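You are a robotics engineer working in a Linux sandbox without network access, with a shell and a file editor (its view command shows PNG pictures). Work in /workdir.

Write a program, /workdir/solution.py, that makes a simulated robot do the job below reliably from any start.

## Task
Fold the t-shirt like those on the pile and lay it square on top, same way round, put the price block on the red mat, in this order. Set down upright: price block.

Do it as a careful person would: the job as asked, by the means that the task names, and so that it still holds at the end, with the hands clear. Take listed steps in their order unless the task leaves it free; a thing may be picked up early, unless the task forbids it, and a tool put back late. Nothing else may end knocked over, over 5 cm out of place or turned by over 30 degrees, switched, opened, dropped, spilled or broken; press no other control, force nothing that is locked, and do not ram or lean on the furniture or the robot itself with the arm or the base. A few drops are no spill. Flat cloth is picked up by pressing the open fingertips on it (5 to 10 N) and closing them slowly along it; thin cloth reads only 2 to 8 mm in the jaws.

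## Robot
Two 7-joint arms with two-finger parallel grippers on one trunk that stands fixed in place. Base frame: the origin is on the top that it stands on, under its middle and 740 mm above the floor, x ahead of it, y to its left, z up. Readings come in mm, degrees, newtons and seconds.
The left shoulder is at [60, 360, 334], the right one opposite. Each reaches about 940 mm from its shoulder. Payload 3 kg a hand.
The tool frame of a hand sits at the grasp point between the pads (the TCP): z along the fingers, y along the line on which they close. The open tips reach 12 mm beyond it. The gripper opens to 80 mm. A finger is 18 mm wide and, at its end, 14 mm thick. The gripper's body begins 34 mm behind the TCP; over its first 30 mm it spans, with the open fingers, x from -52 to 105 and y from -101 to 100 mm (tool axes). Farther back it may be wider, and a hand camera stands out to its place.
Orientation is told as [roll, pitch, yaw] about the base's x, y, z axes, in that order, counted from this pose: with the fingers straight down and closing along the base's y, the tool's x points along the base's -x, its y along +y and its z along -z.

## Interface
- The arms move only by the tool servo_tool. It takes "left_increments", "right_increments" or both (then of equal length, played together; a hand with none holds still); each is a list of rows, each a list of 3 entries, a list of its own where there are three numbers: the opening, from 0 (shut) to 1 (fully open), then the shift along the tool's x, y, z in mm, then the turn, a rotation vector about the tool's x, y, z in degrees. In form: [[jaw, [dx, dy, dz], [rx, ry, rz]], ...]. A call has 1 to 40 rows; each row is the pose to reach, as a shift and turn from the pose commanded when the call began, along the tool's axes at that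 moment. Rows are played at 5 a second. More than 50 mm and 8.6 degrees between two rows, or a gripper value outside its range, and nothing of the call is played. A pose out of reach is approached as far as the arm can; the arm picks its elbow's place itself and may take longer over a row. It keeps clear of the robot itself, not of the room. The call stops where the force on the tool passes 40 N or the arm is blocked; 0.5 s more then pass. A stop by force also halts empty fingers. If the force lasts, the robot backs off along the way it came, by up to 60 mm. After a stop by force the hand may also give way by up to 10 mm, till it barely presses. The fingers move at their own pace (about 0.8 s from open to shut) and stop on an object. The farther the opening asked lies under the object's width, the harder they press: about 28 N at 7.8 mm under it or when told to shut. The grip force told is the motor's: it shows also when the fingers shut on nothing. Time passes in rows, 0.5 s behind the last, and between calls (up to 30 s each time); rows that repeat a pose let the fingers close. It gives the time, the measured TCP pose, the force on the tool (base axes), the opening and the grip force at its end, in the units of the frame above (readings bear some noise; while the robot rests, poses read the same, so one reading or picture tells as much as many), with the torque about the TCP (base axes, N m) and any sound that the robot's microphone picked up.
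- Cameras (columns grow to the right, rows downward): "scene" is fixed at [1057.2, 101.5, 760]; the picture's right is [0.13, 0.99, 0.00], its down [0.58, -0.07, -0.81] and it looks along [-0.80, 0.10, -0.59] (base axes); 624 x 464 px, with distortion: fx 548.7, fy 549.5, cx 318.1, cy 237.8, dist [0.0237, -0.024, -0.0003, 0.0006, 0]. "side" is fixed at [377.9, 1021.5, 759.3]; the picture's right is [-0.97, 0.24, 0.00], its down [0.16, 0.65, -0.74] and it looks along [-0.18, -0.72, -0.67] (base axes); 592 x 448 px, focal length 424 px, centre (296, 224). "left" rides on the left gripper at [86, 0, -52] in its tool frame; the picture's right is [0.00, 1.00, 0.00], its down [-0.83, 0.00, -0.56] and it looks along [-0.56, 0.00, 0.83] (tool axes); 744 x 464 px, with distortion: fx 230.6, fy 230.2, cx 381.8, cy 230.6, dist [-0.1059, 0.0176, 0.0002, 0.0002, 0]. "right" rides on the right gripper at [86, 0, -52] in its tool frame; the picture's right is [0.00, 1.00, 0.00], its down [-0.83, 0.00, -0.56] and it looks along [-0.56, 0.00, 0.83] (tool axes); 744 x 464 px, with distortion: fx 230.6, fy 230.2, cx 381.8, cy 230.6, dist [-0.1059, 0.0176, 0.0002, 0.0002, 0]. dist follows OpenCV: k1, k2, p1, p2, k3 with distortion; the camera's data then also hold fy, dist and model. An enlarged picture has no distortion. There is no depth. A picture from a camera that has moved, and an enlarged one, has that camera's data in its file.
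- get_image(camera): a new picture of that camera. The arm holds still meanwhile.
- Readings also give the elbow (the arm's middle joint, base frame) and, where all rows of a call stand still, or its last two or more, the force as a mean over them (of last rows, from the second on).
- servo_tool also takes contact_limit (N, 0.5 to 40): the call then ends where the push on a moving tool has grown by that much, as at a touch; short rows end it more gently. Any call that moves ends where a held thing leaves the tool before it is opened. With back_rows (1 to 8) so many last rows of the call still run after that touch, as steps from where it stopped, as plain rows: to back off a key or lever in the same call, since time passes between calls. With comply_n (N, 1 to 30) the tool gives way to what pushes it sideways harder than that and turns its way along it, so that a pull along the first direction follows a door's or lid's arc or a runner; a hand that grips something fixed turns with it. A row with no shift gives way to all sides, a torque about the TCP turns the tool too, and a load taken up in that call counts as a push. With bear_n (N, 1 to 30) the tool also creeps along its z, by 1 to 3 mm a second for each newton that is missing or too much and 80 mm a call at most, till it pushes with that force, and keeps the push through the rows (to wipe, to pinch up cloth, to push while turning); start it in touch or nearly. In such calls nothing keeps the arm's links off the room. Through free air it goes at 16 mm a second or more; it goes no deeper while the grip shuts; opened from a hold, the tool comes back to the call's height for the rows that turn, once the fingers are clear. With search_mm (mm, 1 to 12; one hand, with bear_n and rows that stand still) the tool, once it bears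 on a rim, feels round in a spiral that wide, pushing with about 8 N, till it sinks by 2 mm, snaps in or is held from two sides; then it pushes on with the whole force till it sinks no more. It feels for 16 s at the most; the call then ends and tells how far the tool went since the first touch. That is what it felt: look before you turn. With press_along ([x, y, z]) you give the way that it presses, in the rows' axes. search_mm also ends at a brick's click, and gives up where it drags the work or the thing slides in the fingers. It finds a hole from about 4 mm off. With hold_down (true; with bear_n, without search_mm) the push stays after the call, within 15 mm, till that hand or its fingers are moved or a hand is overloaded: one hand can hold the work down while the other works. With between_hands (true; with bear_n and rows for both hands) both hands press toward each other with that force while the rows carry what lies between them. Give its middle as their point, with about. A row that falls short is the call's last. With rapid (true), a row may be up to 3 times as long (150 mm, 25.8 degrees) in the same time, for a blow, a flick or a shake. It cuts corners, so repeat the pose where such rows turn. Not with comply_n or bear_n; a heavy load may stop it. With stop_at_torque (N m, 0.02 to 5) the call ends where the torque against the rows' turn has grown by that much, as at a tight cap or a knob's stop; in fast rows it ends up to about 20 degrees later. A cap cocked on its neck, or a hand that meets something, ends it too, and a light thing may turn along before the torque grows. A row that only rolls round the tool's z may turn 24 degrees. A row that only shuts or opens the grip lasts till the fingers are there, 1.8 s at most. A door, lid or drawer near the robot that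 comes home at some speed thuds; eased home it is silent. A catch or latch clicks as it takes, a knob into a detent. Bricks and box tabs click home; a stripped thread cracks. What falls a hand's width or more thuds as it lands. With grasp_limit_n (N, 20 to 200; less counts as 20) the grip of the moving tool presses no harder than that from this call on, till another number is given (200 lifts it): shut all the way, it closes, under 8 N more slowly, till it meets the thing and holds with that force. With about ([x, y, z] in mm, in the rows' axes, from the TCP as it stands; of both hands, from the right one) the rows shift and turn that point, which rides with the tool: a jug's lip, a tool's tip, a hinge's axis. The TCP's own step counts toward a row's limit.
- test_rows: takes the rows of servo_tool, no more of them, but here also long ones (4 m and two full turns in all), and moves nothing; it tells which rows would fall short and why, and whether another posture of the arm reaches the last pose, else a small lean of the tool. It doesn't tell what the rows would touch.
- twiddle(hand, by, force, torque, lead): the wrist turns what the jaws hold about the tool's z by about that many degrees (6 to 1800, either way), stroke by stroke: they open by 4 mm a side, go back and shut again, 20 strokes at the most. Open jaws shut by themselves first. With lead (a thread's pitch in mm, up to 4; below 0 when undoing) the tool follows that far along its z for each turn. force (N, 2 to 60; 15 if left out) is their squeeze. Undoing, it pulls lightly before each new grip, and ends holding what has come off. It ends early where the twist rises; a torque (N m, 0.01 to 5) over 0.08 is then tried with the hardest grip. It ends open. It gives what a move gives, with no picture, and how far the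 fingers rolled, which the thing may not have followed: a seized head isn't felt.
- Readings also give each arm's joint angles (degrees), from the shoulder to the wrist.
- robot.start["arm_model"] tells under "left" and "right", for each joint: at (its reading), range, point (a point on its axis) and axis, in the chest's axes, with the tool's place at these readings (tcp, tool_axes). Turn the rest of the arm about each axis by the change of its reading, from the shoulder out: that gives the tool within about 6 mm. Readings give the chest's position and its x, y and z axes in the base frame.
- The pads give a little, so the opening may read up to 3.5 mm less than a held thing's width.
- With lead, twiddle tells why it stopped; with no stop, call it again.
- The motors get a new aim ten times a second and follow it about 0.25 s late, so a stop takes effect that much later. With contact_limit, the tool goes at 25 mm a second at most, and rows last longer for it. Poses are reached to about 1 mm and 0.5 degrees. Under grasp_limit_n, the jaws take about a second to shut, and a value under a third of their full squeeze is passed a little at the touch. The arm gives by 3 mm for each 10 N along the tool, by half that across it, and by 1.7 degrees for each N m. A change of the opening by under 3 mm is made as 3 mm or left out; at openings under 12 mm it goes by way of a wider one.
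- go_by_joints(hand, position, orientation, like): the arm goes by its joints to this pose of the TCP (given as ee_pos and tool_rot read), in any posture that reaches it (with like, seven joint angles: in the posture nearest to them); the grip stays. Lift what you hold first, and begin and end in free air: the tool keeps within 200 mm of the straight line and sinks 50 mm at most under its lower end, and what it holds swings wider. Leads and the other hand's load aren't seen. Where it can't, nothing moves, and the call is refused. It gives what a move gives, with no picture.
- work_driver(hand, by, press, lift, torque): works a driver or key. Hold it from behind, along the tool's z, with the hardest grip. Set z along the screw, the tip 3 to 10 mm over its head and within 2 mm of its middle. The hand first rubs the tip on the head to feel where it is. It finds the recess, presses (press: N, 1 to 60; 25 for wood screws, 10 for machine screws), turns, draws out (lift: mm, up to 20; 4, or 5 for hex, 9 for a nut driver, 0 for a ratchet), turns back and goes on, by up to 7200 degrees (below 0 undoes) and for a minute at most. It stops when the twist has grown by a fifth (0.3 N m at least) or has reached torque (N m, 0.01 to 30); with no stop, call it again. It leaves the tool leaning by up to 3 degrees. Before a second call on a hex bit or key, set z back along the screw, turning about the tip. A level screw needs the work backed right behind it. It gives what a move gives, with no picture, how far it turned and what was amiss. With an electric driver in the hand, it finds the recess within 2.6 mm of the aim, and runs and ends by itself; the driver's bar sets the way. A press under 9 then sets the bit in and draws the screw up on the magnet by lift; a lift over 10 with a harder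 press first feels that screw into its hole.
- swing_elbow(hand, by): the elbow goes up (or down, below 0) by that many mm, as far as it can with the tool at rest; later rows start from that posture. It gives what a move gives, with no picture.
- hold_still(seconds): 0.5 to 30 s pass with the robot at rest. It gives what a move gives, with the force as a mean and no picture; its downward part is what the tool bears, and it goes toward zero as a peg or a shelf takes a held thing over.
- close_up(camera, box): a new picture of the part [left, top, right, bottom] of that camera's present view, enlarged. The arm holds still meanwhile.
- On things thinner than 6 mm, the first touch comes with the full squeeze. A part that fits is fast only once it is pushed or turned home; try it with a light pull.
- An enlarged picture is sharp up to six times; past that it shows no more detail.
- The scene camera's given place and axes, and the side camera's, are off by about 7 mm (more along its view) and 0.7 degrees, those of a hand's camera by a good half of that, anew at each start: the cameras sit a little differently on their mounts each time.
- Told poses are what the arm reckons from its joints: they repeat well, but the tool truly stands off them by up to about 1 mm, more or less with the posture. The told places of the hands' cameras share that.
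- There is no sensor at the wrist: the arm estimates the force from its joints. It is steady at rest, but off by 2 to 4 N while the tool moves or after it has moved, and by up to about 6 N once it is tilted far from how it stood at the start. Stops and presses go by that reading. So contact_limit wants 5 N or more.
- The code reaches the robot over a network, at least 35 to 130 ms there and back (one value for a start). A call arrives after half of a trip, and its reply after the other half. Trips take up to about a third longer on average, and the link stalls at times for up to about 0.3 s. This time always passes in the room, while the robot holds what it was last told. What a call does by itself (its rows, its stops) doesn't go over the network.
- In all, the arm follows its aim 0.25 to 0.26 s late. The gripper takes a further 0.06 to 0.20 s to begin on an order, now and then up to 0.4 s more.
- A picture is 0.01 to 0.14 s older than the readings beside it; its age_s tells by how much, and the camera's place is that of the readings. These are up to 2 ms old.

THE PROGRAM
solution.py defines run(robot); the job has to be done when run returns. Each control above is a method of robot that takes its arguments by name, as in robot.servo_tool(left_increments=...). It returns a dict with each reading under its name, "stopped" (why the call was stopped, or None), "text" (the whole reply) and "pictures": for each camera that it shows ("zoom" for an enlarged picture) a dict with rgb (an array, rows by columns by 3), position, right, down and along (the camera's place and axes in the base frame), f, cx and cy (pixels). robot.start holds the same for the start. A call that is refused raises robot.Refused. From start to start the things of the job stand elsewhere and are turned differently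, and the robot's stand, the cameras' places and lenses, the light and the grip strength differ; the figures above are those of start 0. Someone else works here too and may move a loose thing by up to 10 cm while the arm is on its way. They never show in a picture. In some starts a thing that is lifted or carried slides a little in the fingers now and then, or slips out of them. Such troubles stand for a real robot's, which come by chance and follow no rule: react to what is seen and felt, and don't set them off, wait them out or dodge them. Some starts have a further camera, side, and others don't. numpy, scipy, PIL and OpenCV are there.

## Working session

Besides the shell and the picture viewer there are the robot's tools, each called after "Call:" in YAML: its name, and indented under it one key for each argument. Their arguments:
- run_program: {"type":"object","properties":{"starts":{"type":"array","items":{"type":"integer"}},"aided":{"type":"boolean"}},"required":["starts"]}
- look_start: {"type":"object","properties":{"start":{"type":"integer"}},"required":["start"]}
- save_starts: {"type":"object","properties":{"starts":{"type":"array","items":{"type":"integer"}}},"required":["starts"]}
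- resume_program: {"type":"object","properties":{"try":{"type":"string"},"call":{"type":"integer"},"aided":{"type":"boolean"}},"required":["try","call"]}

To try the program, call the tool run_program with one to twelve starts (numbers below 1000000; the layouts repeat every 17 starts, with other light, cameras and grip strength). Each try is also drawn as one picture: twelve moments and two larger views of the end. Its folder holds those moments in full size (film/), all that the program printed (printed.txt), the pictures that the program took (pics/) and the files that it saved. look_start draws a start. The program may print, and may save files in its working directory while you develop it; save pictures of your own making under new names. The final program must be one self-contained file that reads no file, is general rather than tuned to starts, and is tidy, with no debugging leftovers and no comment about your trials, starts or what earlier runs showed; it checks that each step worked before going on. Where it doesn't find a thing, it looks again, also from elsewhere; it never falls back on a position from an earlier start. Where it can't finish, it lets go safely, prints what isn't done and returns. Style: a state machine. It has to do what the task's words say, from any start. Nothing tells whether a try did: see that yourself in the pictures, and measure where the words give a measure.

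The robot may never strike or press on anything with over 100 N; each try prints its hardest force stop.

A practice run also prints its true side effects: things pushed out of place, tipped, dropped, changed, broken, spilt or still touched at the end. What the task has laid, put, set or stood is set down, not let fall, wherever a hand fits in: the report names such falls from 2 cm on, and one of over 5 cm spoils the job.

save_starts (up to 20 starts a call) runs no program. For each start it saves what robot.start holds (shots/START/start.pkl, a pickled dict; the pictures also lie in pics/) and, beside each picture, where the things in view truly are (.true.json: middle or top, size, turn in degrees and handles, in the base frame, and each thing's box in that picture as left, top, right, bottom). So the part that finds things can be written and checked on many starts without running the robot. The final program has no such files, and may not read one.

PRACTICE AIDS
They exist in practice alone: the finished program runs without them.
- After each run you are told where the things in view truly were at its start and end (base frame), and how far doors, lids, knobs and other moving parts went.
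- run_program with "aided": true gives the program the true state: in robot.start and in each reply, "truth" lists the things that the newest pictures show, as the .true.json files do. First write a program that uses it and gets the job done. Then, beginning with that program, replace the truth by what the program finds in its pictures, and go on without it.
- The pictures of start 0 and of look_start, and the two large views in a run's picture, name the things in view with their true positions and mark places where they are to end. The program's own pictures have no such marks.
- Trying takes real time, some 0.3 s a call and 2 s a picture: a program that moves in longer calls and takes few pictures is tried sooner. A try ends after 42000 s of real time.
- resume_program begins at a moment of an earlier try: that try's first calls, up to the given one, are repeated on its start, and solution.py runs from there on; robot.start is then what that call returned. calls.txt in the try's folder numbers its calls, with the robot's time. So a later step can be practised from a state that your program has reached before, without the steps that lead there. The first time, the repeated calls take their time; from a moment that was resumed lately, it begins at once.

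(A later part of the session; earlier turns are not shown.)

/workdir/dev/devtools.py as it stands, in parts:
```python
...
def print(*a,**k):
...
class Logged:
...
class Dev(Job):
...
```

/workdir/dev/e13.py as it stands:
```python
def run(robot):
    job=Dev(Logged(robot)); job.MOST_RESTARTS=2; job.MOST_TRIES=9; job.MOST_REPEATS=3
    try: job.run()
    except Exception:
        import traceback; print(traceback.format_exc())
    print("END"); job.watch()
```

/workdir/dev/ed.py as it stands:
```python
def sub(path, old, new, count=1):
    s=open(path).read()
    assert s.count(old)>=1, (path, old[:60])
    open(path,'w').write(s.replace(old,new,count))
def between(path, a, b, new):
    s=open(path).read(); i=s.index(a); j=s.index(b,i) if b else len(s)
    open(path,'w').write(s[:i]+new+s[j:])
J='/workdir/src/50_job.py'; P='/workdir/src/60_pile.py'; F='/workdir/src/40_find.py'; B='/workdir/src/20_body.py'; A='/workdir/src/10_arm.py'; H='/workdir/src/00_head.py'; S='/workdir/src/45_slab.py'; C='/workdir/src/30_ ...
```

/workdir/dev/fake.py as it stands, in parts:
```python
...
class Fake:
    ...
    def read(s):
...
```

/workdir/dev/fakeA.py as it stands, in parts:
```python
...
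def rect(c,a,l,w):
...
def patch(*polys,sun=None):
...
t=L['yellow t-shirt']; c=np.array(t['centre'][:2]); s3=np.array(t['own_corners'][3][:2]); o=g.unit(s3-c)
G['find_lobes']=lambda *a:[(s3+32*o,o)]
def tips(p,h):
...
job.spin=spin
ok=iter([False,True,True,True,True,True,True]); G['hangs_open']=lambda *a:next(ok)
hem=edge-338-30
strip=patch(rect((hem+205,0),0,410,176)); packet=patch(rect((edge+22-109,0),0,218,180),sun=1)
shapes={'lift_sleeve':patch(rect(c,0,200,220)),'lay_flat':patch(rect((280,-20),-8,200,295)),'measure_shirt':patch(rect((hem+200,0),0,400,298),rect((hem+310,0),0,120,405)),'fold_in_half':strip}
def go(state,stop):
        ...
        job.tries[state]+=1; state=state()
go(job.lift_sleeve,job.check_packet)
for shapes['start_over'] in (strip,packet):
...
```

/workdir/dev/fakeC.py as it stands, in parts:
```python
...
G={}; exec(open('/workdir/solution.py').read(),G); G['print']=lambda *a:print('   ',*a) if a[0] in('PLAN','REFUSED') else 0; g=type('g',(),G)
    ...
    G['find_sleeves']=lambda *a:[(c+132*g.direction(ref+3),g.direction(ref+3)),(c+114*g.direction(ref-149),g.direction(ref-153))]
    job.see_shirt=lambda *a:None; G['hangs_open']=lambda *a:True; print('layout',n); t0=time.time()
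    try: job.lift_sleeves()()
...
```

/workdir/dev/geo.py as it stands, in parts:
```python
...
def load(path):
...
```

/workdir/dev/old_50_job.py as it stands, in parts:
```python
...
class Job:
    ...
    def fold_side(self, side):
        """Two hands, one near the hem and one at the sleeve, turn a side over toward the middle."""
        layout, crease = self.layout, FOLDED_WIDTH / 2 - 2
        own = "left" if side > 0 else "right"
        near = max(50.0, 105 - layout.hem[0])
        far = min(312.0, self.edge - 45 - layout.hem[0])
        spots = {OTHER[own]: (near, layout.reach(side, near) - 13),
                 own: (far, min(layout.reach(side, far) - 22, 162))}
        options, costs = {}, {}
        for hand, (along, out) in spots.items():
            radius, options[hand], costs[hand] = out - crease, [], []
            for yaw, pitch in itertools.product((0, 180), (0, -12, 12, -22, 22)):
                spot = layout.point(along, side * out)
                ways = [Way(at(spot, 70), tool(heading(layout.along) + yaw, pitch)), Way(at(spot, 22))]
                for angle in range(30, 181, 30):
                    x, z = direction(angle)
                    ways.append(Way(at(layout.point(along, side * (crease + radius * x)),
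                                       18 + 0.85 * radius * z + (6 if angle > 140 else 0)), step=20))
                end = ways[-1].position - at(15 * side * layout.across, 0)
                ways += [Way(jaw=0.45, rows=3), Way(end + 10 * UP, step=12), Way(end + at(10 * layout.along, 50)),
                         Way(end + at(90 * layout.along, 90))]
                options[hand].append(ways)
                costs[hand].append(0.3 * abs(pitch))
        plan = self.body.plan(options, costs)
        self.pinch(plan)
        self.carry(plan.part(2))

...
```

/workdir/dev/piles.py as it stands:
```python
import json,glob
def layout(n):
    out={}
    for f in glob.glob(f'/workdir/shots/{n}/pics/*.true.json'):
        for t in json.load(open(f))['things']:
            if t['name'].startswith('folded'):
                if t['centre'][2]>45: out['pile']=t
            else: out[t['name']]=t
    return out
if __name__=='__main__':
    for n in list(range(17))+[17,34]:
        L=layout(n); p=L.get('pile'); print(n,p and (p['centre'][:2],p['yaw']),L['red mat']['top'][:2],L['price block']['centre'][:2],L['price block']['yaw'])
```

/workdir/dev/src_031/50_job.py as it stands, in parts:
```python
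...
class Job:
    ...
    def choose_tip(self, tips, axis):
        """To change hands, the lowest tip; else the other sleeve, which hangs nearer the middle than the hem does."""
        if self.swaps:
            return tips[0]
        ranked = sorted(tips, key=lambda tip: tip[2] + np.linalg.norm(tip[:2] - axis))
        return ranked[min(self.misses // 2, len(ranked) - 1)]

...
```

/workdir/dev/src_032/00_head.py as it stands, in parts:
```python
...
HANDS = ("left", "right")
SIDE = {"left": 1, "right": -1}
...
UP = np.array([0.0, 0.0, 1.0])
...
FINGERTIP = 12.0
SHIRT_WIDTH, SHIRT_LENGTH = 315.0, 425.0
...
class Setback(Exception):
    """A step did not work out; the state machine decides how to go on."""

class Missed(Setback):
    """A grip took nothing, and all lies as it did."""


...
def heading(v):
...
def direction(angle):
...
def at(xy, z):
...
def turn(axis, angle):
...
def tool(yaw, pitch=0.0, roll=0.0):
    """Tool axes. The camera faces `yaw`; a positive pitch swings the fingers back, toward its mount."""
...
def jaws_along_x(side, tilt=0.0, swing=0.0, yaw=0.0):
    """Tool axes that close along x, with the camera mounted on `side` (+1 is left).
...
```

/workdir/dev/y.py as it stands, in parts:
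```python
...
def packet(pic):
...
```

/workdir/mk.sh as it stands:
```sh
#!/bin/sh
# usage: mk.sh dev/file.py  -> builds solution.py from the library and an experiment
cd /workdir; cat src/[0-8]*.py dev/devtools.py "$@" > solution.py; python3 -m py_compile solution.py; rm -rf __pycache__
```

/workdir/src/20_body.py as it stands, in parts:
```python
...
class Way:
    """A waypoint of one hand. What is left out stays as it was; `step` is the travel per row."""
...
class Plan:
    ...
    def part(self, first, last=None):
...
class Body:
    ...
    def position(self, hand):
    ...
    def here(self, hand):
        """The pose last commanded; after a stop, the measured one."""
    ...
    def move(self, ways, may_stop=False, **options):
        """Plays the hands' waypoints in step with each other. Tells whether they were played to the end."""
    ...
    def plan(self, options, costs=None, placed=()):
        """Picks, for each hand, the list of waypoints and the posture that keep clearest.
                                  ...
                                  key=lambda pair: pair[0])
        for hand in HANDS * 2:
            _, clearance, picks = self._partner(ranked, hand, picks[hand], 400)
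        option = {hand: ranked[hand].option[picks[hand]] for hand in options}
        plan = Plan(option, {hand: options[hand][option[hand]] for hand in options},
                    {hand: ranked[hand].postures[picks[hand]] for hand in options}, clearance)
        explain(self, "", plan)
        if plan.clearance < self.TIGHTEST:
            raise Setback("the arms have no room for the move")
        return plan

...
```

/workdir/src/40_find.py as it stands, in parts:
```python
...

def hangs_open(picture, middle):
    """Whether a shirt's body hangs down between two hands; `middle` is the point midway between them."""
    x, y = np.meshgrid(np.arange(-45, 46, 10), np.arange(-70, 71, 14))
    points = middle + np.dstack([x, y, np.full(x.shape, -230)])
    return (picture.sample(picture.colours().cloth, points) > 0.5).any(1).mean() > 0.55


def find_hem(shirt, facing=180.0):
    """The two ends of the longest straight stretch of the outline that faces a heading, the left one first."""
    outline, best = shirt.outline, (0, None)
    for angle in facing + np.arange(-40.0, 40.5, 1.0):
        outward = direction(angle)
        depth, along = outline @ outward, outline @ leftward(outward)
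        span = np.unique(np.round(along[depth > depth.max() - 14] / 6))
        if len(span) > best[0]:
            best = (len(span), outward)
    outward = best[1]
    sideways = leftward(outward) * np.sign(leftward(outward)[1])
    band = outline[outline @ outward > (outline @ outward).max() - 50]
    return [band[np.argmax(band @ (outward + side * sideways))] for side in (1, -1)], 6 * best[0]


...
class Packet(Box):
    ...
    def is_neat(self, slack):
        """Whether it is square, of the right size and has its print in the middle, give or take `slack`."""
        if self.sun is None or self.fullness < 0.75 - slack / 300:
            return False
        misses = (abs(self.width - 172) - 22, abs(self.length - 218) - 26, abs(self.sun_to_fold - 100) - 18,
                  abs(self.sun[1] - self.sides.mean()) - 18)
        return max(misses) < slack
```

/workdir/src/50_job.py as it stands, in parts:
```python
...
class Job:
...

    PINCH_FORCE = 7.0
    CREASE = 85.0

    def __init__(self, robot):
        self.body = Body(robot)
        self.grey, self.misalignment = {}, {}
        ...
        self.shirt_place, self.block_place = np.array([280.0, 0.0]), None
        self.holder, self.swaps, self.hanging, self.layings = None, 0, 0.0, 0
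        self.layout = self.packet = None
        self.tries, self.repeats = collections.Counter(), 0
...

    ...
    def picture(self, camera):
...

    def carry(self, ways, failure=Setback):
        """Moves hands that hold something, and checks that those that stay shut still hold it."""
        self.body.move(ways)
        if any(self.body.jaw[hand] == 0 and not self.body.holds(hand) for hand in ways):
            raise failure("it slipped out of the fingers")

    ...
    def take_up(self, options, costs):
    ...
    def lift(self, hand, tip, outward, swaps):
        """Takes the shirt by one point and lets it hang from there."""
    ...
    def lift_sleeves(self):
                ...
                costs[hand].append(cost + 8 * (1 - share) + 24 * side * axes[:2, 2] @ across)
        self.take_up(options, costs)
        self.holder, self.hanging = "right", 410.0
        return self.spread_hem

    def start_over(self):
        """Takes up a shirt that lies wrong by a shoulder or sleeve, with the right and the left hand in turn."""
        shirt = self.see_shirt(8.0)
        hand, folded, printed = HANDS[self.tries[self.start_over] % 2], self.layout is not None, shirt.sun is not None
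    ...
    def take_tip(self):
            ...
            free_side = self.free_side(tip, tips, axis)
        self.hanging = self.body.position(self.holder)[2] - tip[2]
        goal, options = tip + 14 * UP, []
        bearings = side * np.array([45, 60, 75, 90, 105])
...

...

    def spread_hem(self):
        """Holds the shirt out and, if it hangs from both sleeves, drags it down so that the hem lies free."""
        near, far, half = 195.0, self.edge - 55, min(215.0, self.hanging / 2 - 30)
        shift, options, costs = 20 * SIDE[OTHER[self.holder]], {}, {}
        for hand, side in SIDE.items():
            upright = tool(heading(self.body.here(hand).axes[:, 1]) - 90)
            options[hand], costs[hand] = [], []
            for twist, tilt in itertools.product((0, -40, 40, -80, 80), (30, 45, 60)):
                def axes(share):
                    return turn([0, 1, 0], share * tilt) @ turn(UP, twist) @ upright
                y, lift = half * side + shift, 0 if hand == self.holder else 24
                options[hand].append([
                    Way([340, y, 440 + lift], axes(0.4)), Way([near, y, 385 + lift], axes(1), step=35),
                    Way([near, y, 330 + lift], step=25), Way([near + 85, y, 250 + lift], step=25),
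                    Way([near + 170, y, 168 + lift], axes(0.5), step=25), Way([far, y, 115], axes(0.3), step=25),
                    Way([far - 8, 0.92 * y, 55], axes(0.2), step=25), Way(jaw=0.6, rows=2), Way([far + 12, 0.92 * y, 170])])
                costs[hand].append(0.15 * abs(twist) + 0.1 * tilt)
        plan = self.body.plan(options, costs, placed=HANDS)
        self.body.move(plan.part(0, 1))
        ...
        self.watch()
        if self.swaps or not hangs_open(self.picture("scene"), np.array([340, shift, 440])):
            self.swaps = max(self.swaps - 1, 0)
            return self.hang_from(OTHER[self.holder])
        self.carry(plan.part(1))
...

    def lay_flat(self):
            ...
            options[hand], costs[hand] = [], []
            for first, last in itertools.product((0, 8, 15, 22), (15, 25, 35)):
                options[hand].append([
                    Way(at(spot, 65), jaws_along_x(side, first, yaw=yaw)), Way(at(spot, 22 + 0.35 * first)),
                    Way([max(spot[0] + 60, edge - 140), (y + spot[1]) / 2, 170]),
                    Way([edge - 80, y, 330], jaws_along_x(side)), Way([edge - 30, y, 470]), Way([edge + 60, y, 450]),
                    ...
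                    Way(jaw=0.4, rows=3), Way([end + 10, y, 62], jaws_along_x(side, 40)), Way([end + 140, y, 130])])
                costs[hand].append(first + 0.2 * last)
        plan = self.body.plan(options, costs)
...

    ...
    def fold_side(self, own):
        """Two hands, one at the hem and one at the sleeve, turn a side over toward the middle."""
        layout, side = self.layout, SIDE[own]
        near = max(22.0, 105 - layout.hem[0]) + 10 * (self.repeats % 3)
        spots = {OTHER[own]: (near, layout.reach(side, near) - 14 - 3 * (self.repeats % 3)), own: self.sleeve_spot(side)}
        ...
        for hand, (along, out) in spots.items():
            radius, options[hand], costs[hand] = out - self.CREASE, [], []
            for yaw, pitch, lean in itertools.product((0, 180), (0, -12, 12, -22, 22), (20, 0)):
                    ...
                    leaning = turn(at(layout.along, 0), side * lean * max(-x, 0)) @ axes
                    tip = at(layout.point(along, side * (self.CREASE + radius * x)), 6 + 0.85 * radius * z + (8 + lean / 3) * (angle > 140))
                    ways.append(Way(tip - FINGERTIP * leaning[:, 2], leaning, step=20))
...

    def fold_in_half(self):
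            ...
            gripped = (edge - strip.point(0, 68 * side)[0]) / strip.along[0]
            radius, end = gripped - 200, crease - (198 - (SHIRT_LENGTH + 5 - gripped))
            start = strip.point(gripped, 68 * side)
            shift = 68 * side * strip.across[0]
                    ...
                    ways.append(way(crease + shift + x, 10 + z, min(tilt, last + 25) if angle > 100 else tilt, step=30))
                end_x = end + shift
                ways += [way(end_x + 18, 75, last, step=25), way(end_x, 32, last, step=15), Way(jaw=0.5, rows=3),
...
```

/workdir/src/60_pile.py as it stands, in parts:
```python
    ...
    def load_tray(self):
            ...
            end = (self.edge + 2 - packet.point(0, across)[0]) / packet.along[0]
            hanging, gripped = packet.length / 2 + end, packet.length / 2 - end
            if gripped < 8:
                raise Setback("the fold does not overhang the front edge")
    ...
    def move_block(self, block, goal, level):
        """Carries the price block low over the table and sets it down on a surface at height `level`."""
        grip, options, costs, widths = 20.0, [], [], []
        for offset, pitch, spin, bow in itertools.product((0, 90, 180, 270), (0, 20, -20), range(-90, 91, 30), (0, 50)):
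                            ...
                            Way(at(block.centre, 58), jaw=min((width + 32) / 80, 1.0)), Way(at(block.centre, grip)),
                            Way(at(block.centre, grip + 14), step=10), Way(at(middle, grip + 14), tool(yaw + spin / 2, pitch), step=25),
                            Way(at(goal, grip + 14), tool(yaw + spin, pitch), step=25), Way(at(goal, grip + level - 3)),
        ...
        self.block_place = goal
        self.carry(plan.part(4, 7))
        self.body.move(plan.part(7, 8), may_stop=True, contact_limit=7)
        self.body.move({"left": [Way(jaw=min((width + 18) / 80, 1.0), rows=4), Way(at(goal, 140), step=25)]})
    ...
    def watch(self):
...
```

View /workdir/runs/032_start0/film.png

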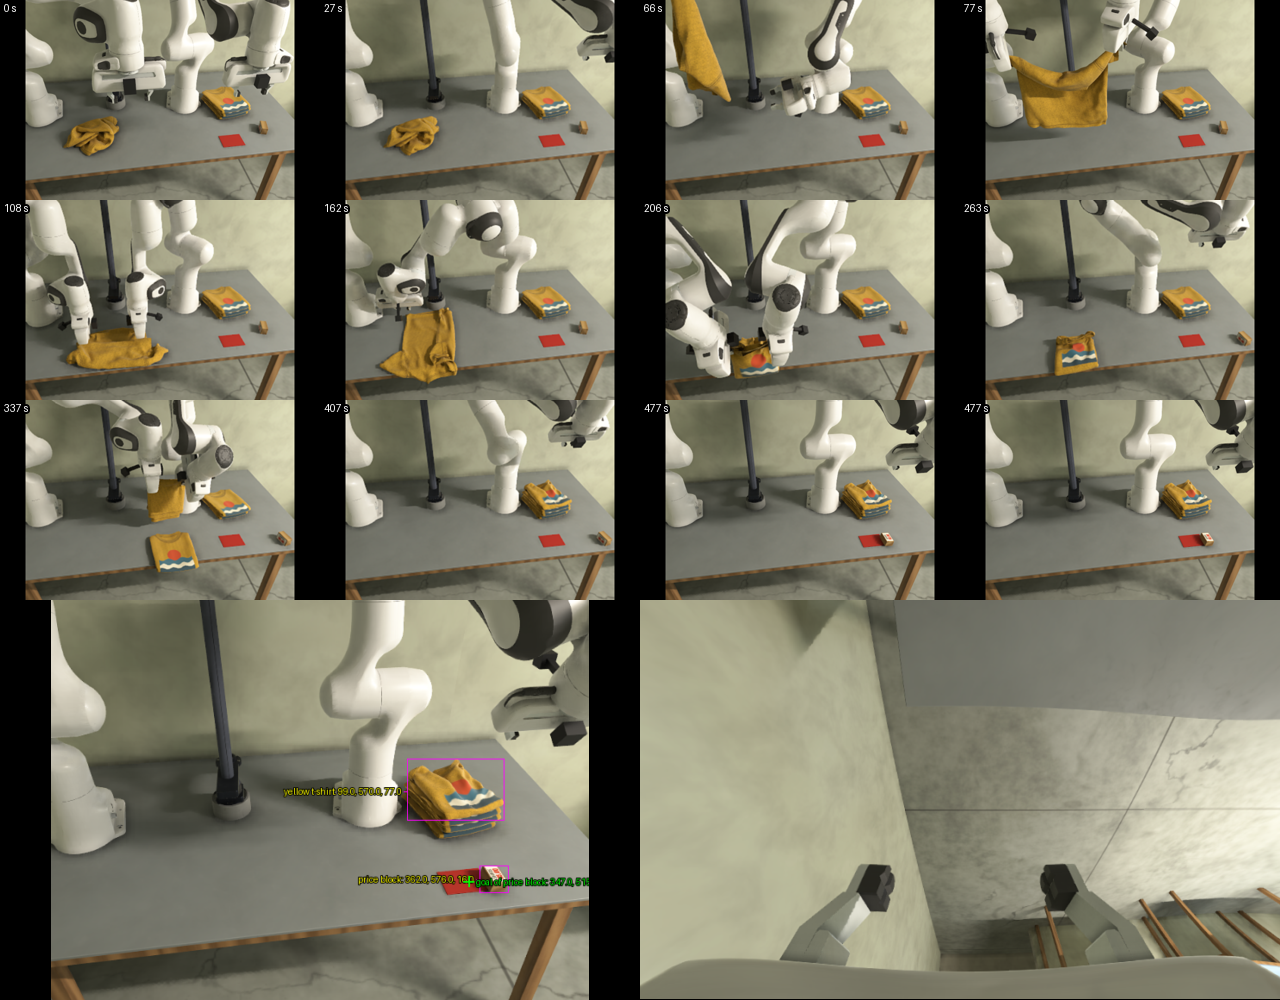

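```bash
cd /workdir && sed -n 116,148p runs/032_start0/dev.txt | cut -c1-260; python - <<'EOF'
import pickle
f=open('runs/032_start0/log.pkl','rb'); L=[]
while True:
    try: L.append(pickle.load(f))
    except EOFError: break
for i,(n,kw,r) in enumerate(L,1):
    if 98<=i<=128 or 194<=i<=210:
        t=[x for x in r.get('truth',[]) if x['name']=='price block']
        if t: print(i,n,t[0]['centre'],t[0].get('yaw'),t[0].get('tilt'))
print(L[202][2]['text'][:1500])
EOF
```

```text
STATE clear_front call 97
  #98 go_by t=224 (+2.8, real 2) L [212, 571, 399] [0, 34, 0] F[0, 0, 1] gap 79.9/0.0 
slab [ 95. 569.] 13.1
  T [92, 570, 52] y102.0 t0| [86, 571, 31] y104.0 t0| [81, 563, 10] y101.0 t0|
  #100 go_by t=226 (+1.8, real 1) L [364, 649, 399] [0, 34, 0] F[0, 2, 2] gap 79.9/0.1 
  #102 go_by t=228 (+1.8, real 1) L [345, 685, 199] [0, 34, 0] F[1, 0, 2] gap 79.9/0.0 
PLAN move_block 35 {'l': 6}
  #104 go_by t=231 (+3.1, real 2) L [302, 683, 140] [0, 0, -18] F[1, 0, 2] gap 79.9/0.1 
block [302. 684.] -18.5 56.6 28.1 again (array([300., 684.]), np.float64(-18.5))
  #106 servo t=232 (+1.3, real 1) L [302, 684, 57] [0, 0, -18] F[0, 1, 3] gap 59.9/0.0 
  #107 servo t=234 (+2.0, real 2) L [301, 684, 20] [0, 0, -18] F[-1, 0, 0] gap 59.9/0.1 
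  #108 servo t=236 (+1.8, real 1) L [302, 684, 20] [0, 0, -18] F[-2, 0, 0] gap 0.0/21.4 
SETBACK clear_front the fingers shut on nothing
  truth [[283, -19, 9], [279, 29, 14], [394, 65, 9], [296, -11, 9]] [315, 26, 51] 69 0.2
  #111 servo t=238 (+1.5, real 1) L [302, 684, 20] [0, 0, -18] F[-2, 0, 0] gap 24.1/0.1 
  #112 servo t=239 (+1.6, real 1) L [302, 685, 150] [0, 0, -18] F[0, 0, 0] gap 24.1/0.1 
STATE clear_front call 112
  #113 go_by t=242 (+2.7, real 2) L [212, 569, 399] [0, 34, 0] F[1, -1, 2] gap 24.1/0.0 
  #114 servo t=243 (+1.5, real 1) L [212, 569, 399] [0, 34, 0] F[1, -1, 2] gap 79.9/0.0 
slab [ 95. 568.] 13.2
  T [92, 570, 52] y102.0 t0| [86, 571, 31] y104.0 t0| [81, 563, 10] y101.0 t0|
  #116 go_by t=245 (+1.8, real 1) L [344, 684, 399] [0, 34, 0] F[0, 1, 2] gap 79.9/0.0 
  #118 go_by t=247 (+1.6, real 1) L [389, 651, 198] [0, 34, 0] F[1, -1, 2] gap 79.9/0.0 
PLAN move_block 35 {'l': 8}
  #120 go_by t=250 (+3.2, real 2) L [346, 651, 141] [0, 0, -20] F[1, 2, 3] gap 79.9/0.0 
block [346. 651.] -19.5 57.0 27.9 again (array([343., 652.]), np.float64(-19.5))
  #122 servo t=251 (+1.2, real 1) L [346, 651, 58] [0, 0, -20] F[0, 0, 2] gap 59.9/0.1 
  #123 servo t=253 (+2.1, real 2) L [346, 650, 19] [0, 0, -20] F[-1, 1, 2] gap 59.9/0.0 
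  #124 servo t=255 (+1.6, real 2) L [346, 650, 19] [0, 0, -20] F[-1, 1, 2] gap 28.1/27.8 
  #125 servo t=257 (+1.7, real 3) L [383, 741, 33] [0, 0, 11] F[-1, -2, -1] gap 28.1/28.4 
  #126 servo t=258 (+1.5, real 2) L [383, 740, 19] [0, 0, 10] F[0, 0, 2] gap 28.1/28.2 STOP stopped in row 1 (left hand): the force on the tool changed by as much as was asked; the commanded pose now li
  #127 servo t=261 (+2.6, real 2) L [382, 740, 141] [0, 0, 10] F[-2, 0, -1] gap 45.9/0.0 
STATE clear_front call 127
98 go_by_joints [302.0, 683.0, 18.0] -17.0 0
99 get_image [302.0, 683.0, 18.0] -17.0 0
100 go_by_joints [302.0, 683.0, 18.0] -17.0 0
101 get_image [302.0, 683.0, 18.0] -17.0 0
102 go_by_joints [302.0, 683.0, 18.0] -17.0 0
103 get_image [302.0, 683.0, 18.0] -17.0 0
104 go_by_joints [302.0, 683.0, 18.0] -17.0 0
105 get_image [302.0, 683.0, 18.0] -17.0 0
106 servo_tool [346.0, 651.0, 18.0] -19.0 0
107 servo_tool [346.0, 651.0, 18.0] -19.0 0
108 servo_tool [346.0, 651.0, 18.0] -19.0 0
109 get_image [346.0, 651.0, 18.0] -19.0 0
110 get_image [346.0, 651.0, 18.0] -19.0 0
111 servo_tool [346.0, 651.0, 18.0] -19.0 0
112 servo_tool [346.0, 651.0, 18.0] -19.0 0
113 go_by_joints [346.0, 651.0, 18.0] -19.0 0
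114 servo_tool [346.0, 651.0, 18.0] -19.0 0
115 get_image [346.0, 651.0, 18.0] -19.0 0
116 go_by_joints [346.0, 651.0, 18.0] -19.0 0
117 get_image [346.0, 651.0, 18.0] -19.0 0
118 go_by_joints [346.0, 651.0, 18.0] -19.0 0
119 get_image [346.0, 651.0, 18.0] -19.0 0
120 go_by_joints [346.0, 651.0, 18.0] -19.0 0
121 get_image [346.0, 651.0, 18.0] -19.0 0
122 servo_tool [346.0, 651.0, 18.0] -19.0 0
123 servo_tool [346.0, 651.0, 18.0] -19.0 0
124 servo_tool [345.0, 650.0, 18.0] -20.0 0
125 servo_tool [382.0, 740.0, 32.0] 11.0 0
126 servo_tool [382.0, 740.0, 18.0] 10.0 0
127 servo_tool [382.0, 740.0, 18.0] 10.0 0
128 go_by_joints [382.0, 740.0, 18.0] 10.0 0
194 go_by_joints [382.0, 740.0, 18.0] 10.0 0
195 get_image [382.0, 740.0, 18.0] 10.0 0
196 go_by_joints [382.0, 740.0, 18.0] 10.0 0
197 get_image [382.0, 740.0, 18.0] 10.0 0
198 go_by_joints [382.0, 740.0, 18.0] 10.0 0
199 get_image [382.0, 740.0, 18.0] 10.0 0
200 servo_tool [382.0, 740.0, 18.0] 10.0 0
201 servo_tool [382.0, 740.0, 18.0] 10.0 0
202 servo_tool [382.0, 740.0, 18.0] 10.0 0
203 servo_tool [365.0, 561.0, 17.0] -1.0 90
204 get_image [364.0, 564.0, 17.0] -1.0 90
205 get_image [363.0, 568.0, 17.0] -1.0 90
206 servo_tool [364.0, 563.0, 17.0] 1.0 90
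207 servo_tool [362.0, 575.0, 17.0] 1.0 88
208 servo_tool [362.0, 576.0, 16.0] 1.0 84
209 go_by_joints [362.0, 576.0, 16.0] 1.0 84
210 servo_tool [362.0, 576.0, 16.0] 1.0 84
clock: 423.8
left_ee_pos: [358.3, 533.9, 45.1]
left_tool_rot: [2.0, 19.1, 10.0]
left_contact_force: [-0.1, 0.1, 4.3]
left_ft_torque: [-0.04, -0.16, -0.05]
left_finger_gap: 31.1
left_grip_force: 1.3
left_joint angles: [-38.9, 13.8, 9.2, 152.4, -19.4, 32.9, -1.9]
left_elbow: [188.1, 447.1, 622.1]
right_ee_pos: [460.1, -359.8, 360.3]
right_tool_rot: [-0.1, -0.1, 0.0]
right_contact_force: [-1.6, -0.4, 1.4]
right_ft_torque: [-0.07, -0.13, -0.13]
right_finger_gap: 28.1
right_grip_force: 0.0
right_joint angles: [-0.6, -27.3, 0.6, 142.0, 0.2, 65.2, -0.1]
right_elbow: [-11.8, -358.0, 653.0]
left joints allow a turn about the tool's z of: [240.0, -130.0]
chest position: [0.0, -0.0, 334.0]
chest axes: [[1.0, 0.0, 0.0], [0.0, 1.0, 0.0], [0.0, 0.0, 1.0]]
stops so far: 1, the hardest at 40 N
stopped in row 12 (left hand): the force on the tool passed its limit at 40 N (the readings are from after the stop); the commanded pose is now the measured one
```

```bash
cd /workdir && cat > /tmp/e.py <<'EOF'
import sys; sys.path.insert(0,'/workdir/dev')
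from ed import *
sub(J,'''    CREASE = 85.0
''','''    CREASE = {"left": 93.0, "right": 83.0}
''')
sub(J,'''        self.holder, self.swaps, self.hanging, self.layings = None, 0, 0.0, 0
''','''        self.holder, self.swaps, self.layings = None, 0, 0
        self.span, self.drops = 0.0, {}
''')
sub(J,'''    def carry(self, ways, failure=Setback):
        """Moves hands that hold something, and checks that those that stay shut still hold it."""
        self.body.move(ways)
''','''    def carry(self, ways, failure=Setback, **options):
        """Moves hands that hold something, and checks that those that stay shut still hold it."""
        self.body.move(ways, **options)
''')
sub(J,'''        self.take_up(options, costs)
        self.holder, self.hanging = "right", 410.0
        return self.spread_hem
''','''        try:
            self.take_up(options, costs)
        except NoRoom:
            return self.lift("right", *sleeves["right"], 0)
        self.holder, self.span, self.drops = "right", 350.0, dict.fromkeys(HANDS, 240.0)
        return self.spread_hem
''')
sub(H,'''class Missed(Setback):''','''class NoRoom(Setback):
    """The arms cannot make a move without touching something; nothing has moved."""


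class Missed(Setback):''')
sub(B,'raise Setback("the arms have no room for the move")','raise NoRoom("the arms have no room for the move")')
sub(J,'''        self.hanging = self.body.position(self.holder)[2] - tip[2]
''','''        self.span = min(self.body.position(self.holder)[2] - tip[2] - 60, 430.0)
        self.drops = {self.holder: 290.0, hand: 314.0}
''')
between(J,"    def spread_hem(self):","        plan = self.body.plan(options, costs, placed=HANDS)",'''    def spread_hem(self):
        """Holds the shirt out between the hands and drags it down so that the hem lies free."""
        near, options, costs = 195.0, {}, {}
        far = min(self.edge - 35, 430.0)
        for hand, side in SIDE.items():
            upright, y, drop = tool(heading(self.body.here(hand).axes[:, 1]) - 90), side * self.span / 2, self.drops[hand]
            options[hand], costs[hand] = [], []
            for twist, tilt in itertools.product((0, -40, 40, -80, 80), (30, 45, 60)):
                def axes(share):
                    return turn([0, 1, 0], share * tilt) @ turn(UP, twist) @ upright
                options[hand].append([
                    Way([340, y, drop + 160], axes(0.4)), Way([near, y, drop + 80], axes(1), step=35),
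                    Way([near, y, drop + 25], step=25), Way([near + 85, y, drop - 55], step=25),
                    Way([near + 170, y, drop - 137], axes(0.5), step=25), Way([far, y, max(drop - 190, 65)], axes(0.3), step=25),
                    Way([far - 4, 0.92 * y, 50], axes(0.2), step=25), Way(jaw=0.6, rows=2), Way([far + 12, 0.92 * y, 170])])
                costs[hand].append(0.15 * abs(twist) + 0.1 * tilt)
''')
sub(J,'''        if self.swaps or not hangs_open(self.picture("scene"), np.array([340, shift, 440])):
            self.swaps = max(self.swaps - 1, 0)
''','''        if self.swaps:
            self.swaps -= 1
''')
between(F,"def hangs_open(","def find_hem(","")
sub(J,'''            for first, last in itertools.product((0, 8, 15, 22), (15, 25, 35)):
                options[hand].append([
                    Way(at(spot, 65), jaws_along_x(side, first, yaw=yaw)), Way(at(spot, 22 + 0.35 * first)),
''','''            for (twist, swing), last in itertools.product(((0, 0), (0, 12), (20, 15), (35, 22), (35, 30)), (15, 25, 35)):
                axes = jaws_along_x(side, 0, side * swing, yaw + side * twist)
                hover = at(spot, 2) - (FINGERTIP + 8 + 0.2 * swing) * axes[:, 2]
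                options[hand].append([
                    Way(hover + 43 * UP, axes), Way(hover),
''')
sub(J,"costs[hand].append(first + 0.2 * last)","costs[hand].append(0.7 * swing + 0.1 * twist + 0.2 * last)")
sub(J,'''        layout, side = self.layout, SIDE[own]
''','''        layout, side, crease = self.layout, SIDE[own], self.CREASE[own]
''')
sub(J,"out - self.CREASE","out - crease"); sub(J,"(self.CREASE + radius * x)","(crease + radius * x)")
sub(J,'''            radius, end = gripped - 200, crease - (198 - (SHIRT_LENGTH + 5 - gripped))
''','''            radius = np.clip(gripped - 198, 186, 200)
''')
sub(J,"end_x = end + shift","end_x = crease + shift - (radius - 32)")
sub(F,'''        misses = (abs(self.width - 172) - 22, abs(self.length - 218) - 26, abs(self.sun_to_fold - 100) - 18,
                  abs(self.sun[1] - self.sides.mean()) - 18)''','''        misses = (abs(self.width - 176) - 24, self.length - 246, abs(self.sun_to_fold - 97) - 25,
                  abs(self.sun[1] - self.sides.mean()) - 26)''')
sub(P,'''            hanging, gripped = packet.length / 2 + end, packet.length / 2 - end
''','''            gripped = packet.length / 2 - end
            hanging = max(packet.length, packet.sun_to_fold + 120) - gripped
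''')
sub(P,"grip, options, costs, widths = 20.0,","grip, options, costs, widths = 17.0,")
s=open(P).read(); s=s.replace("grip + 14","grip + 17"); open(P,'w').write(s)
sub(P,"self.carry(plan.part(4, 7))\n        self.body.move(plan.part(7, 8), may","self.carry(plan.part(4, 7), contact_limit=9)\n        self.body.move(plan.part(7, 8), may")
sub('/workdir/dev/fakeC.py',"; G['hangs_open']=lambda *a:True","")
sub('/workdir/dev/fakeA.py',"G['find_lobes']=lambda *a:[(s3+32*o,o)]","ref=g.heading(o); G['find_sleeves']=lambda *a:[(c+132*g.direction(ref+3),g.direction(ref+3)),(c+114*g.direction(ref-149),g.direction(ref-153))]")
sub('/workdir/dev/fakeA.py',"ok=iter([False,True,True,True,True,True,True]); G['hangs_open']=lambda *a:next(ok)\n","")
s=open('/workdir/dev/fakeA.py').read().replace("lift_sleeve'","lift_sleeves'").replace("job.lift_sleeve,","job.lift_sleeves,").replace("patch(rect((280,-20),-8,200,295))","patch(rect((310,-10),-6,200,295))"); open('/workdir/dev/fakeA.py','w').write(s)
EOF
python /tmp/e.py && ./mk.sh dev/e13.py && (python dev/fakeA.py 1 432 > /tmp/a.txt 2>&1 & python dev/fakeA.py 5 482 > /tmp/b.txt 2>&1; wait; cat /tmp/a.txt /tmp/b.txt | cut -c1-200)
```

```text
    PLAN take_up 34 {'l': 100, 'r': 0}
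    PLAN spread_hem 34 {'l': 1, 'r': 2}
    PLAN lay_flat 3 {'l': 0, 'r': 3} l.joint4=4@[243, 121, 64] r.joint4=6@[99, -135, 44]
     !! clearance {'left': 5, 'between': 132}
     !! clearance {'left': 9, 'right': 20, 'between': 76}
     !! clearance {'left': 10, 'right': 22, 'between': 76}
     !! clearance {'left': 8, 'right': 20, 'between': 79}
     !! clearance {'left': 7, 'right': 7, 'between': 71}
    PLAN fold_side 22 {'r': 16, 'l': 8}
    PLAN fold_side 20 {'l': 16, 'r': 12} between=19@[199, -12, 121]
    PLAN fold_in_half 32 {'l': 10, 'r': 11}
restart
    PLAN take_up 35 {'r': 0}
    PLAN see_tips 24 {'l': 0}
    PLAN spin 35 {'r': 0}
    PLAN see_tips 24 {'l': 0}
    PLAN take_tip 35 {'l': 0}
    PLAN spread_hem 22 {'l': 6, 'r': 2}
    PLAN hang_from 35 {'l': 0}
    PLAN see_tips 24 {'r': 0}
    PLAN spin 35 {'l': 0}
    PLAN see_tips 24 {'r': 0}
    PLAN take_tip 35 {'r': 0}
    PLAN spread_hem 22 {'l': 0, 'r': 3}
    PLAN hang_from 35 {'r': 0}
    PLAN see_tips 24 {'l': 0}
    PLAN spin 35 {'r': 0}
    PLAN see_tips 24 {'l': 0}
    PLAN take_tip 35 {'l': 0}
    PLAN spread_hem 22 {'l': 6, 'r': 0}
restart
    PLAN take_up 35 {'l': 1}
    PLAN see_tips 24 {'r': 0}
    PLAN spin 8 {'l': 0} l.joint7=7@[350, 139, 689]
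     !! clearance {'left': 8, 'between': 368}
    PLAN see_tips 24 {'r': 0}
    PLAN take_tip 35 {'r': 0}
    PLAN spread_hem 21 {'l': 3, 'r': 3}
    PLAN hang_from 35 {'r': 0}
    PLAN see_tips 24 {'l': 0}
    PLAN spin 35 {'r': 0}
    PLAN see_tips 24 {'l': 0}
    PLAN take_tip 35 {'l': 0}
    PLAN spread_hem 22 {'l': 6, 'r': 0}
    PLAN hang_from 35 {'l': 0}
    PLAN see_tips 24 {'r': 0}
    PLAN spin 35 {'l': 0}
    PLAN see_tips 24 {'r': 0}
    PLAN take_tip 35 {'r': 0}
    PLAN spread_hem 22 {'l': 0, 'r': 3}
    PLAN take_up 22 {'l': 100, 'r': 93}
    PLAN spread_hem 32 {'l': 2, 'r': 10}
    PLAN lay_flat 15 {'l': 3, 'r': 3} l.joint4=14@[143, 133, 28] between=20@[243, 117, 23]
    PLAN fold_side 34 {'r': 12, 'l': 4}
    PLAN fold_side 29 {'l': 12, 'r': 10}
    PLAN fold_in_half 31 {'l': 7, 'r': 8}
restart
    PLAN take_up 35 {'r': 0}
    PLAN see_tips 24 {'l': 0}
    PLAN spin 35 {'r': 0}
    PLAN see_tips 24 {'l': 0}
    PLAN take_tip 35 {'l': 0}
    PLAN spread_hem 20 {'l': 0, 'r': 2}
     !! miss left 4.35241750927403
    PLAN hang_from 35 {'l': 0}
    PLAN see_tips 24 {'r': 0}
    PLAN spin 35 {'l': 0}
    PLAN see_tips 24 {'r': 0}
    PLAN take_tip 35 {'r': 0}
    PLAN spread_hem 20 {'l': 0, 'r': 0}
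     !! miss right 4.361840551634676
    PLAN hang_from 35 {'r': 0}
    PLAN see_tips 24 {'l': 0}
    PLAN spin 35 {'r': 0}
    PLAN see_tips 24 {'l': 0}
    PLAN take_tip 35 {'l': 0}
    PLAN spread_hem 20 {'l': 0, 'r': 0}
     !! miss left 4.3519297383167395
restart
    PLAN take_up 32 {'l': 0}
    PLAN see_tips 24 {'r': 0}
    PLAN spin 13 {'l': 0} l.joint7=13@[350, 139, 689]
    PLAN see_tips 24 {'r': 0}
    PLAN take_tip 35 {'r': 0}
    PLAN spread_hem 16 {'l': 1, 'r': 0}
     !! miss right 4.363008263324679
    PLAN hang_from 35 {'r': 0}
    PLAN see_tips 24 {'l': 0}
    PLAN spin 35 {'r': 0}
    PLAN see_tips 24 {'l': 0}
    PLAN take_tip 35 {'l': 0}
    PLAN spread_hem 20 {'l': 0, 'r': 0}
     !! miss left 4.3518451484963565
    PLAN hang_from 35 {'l': 0}
    PLAN see_tips 24 {'r': 0}
    PLAN spin 35 {'l': 0}
    PLAN see_tips 24 {'r': 0}
    PLAN take_tip 35 {'r': 0}
    PLAN spread_hem 20 {'l': 0, 'r': 0}
     !! miss right 4.361922523273234
```

```bash
cd /workdir && cat > dev/e21.py <<'EOF'
def run(robot):
    job=Dev(Logged(robot)); state=job.survey
    try:
        while state not in (job.fold_left_side,None) and job.tries[state]<3:
            print("STATE",state.__name__,"call",job.body.robot.n); job.tries[state]+=1; state=state()
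    except Setback as e: print("SETBACK",e)
    except Exception:
        import traceback; print(traceback.format_exc())
    job.watch()
EOF
./mk.sh dev/e21.py
```

```text
(no output)
```

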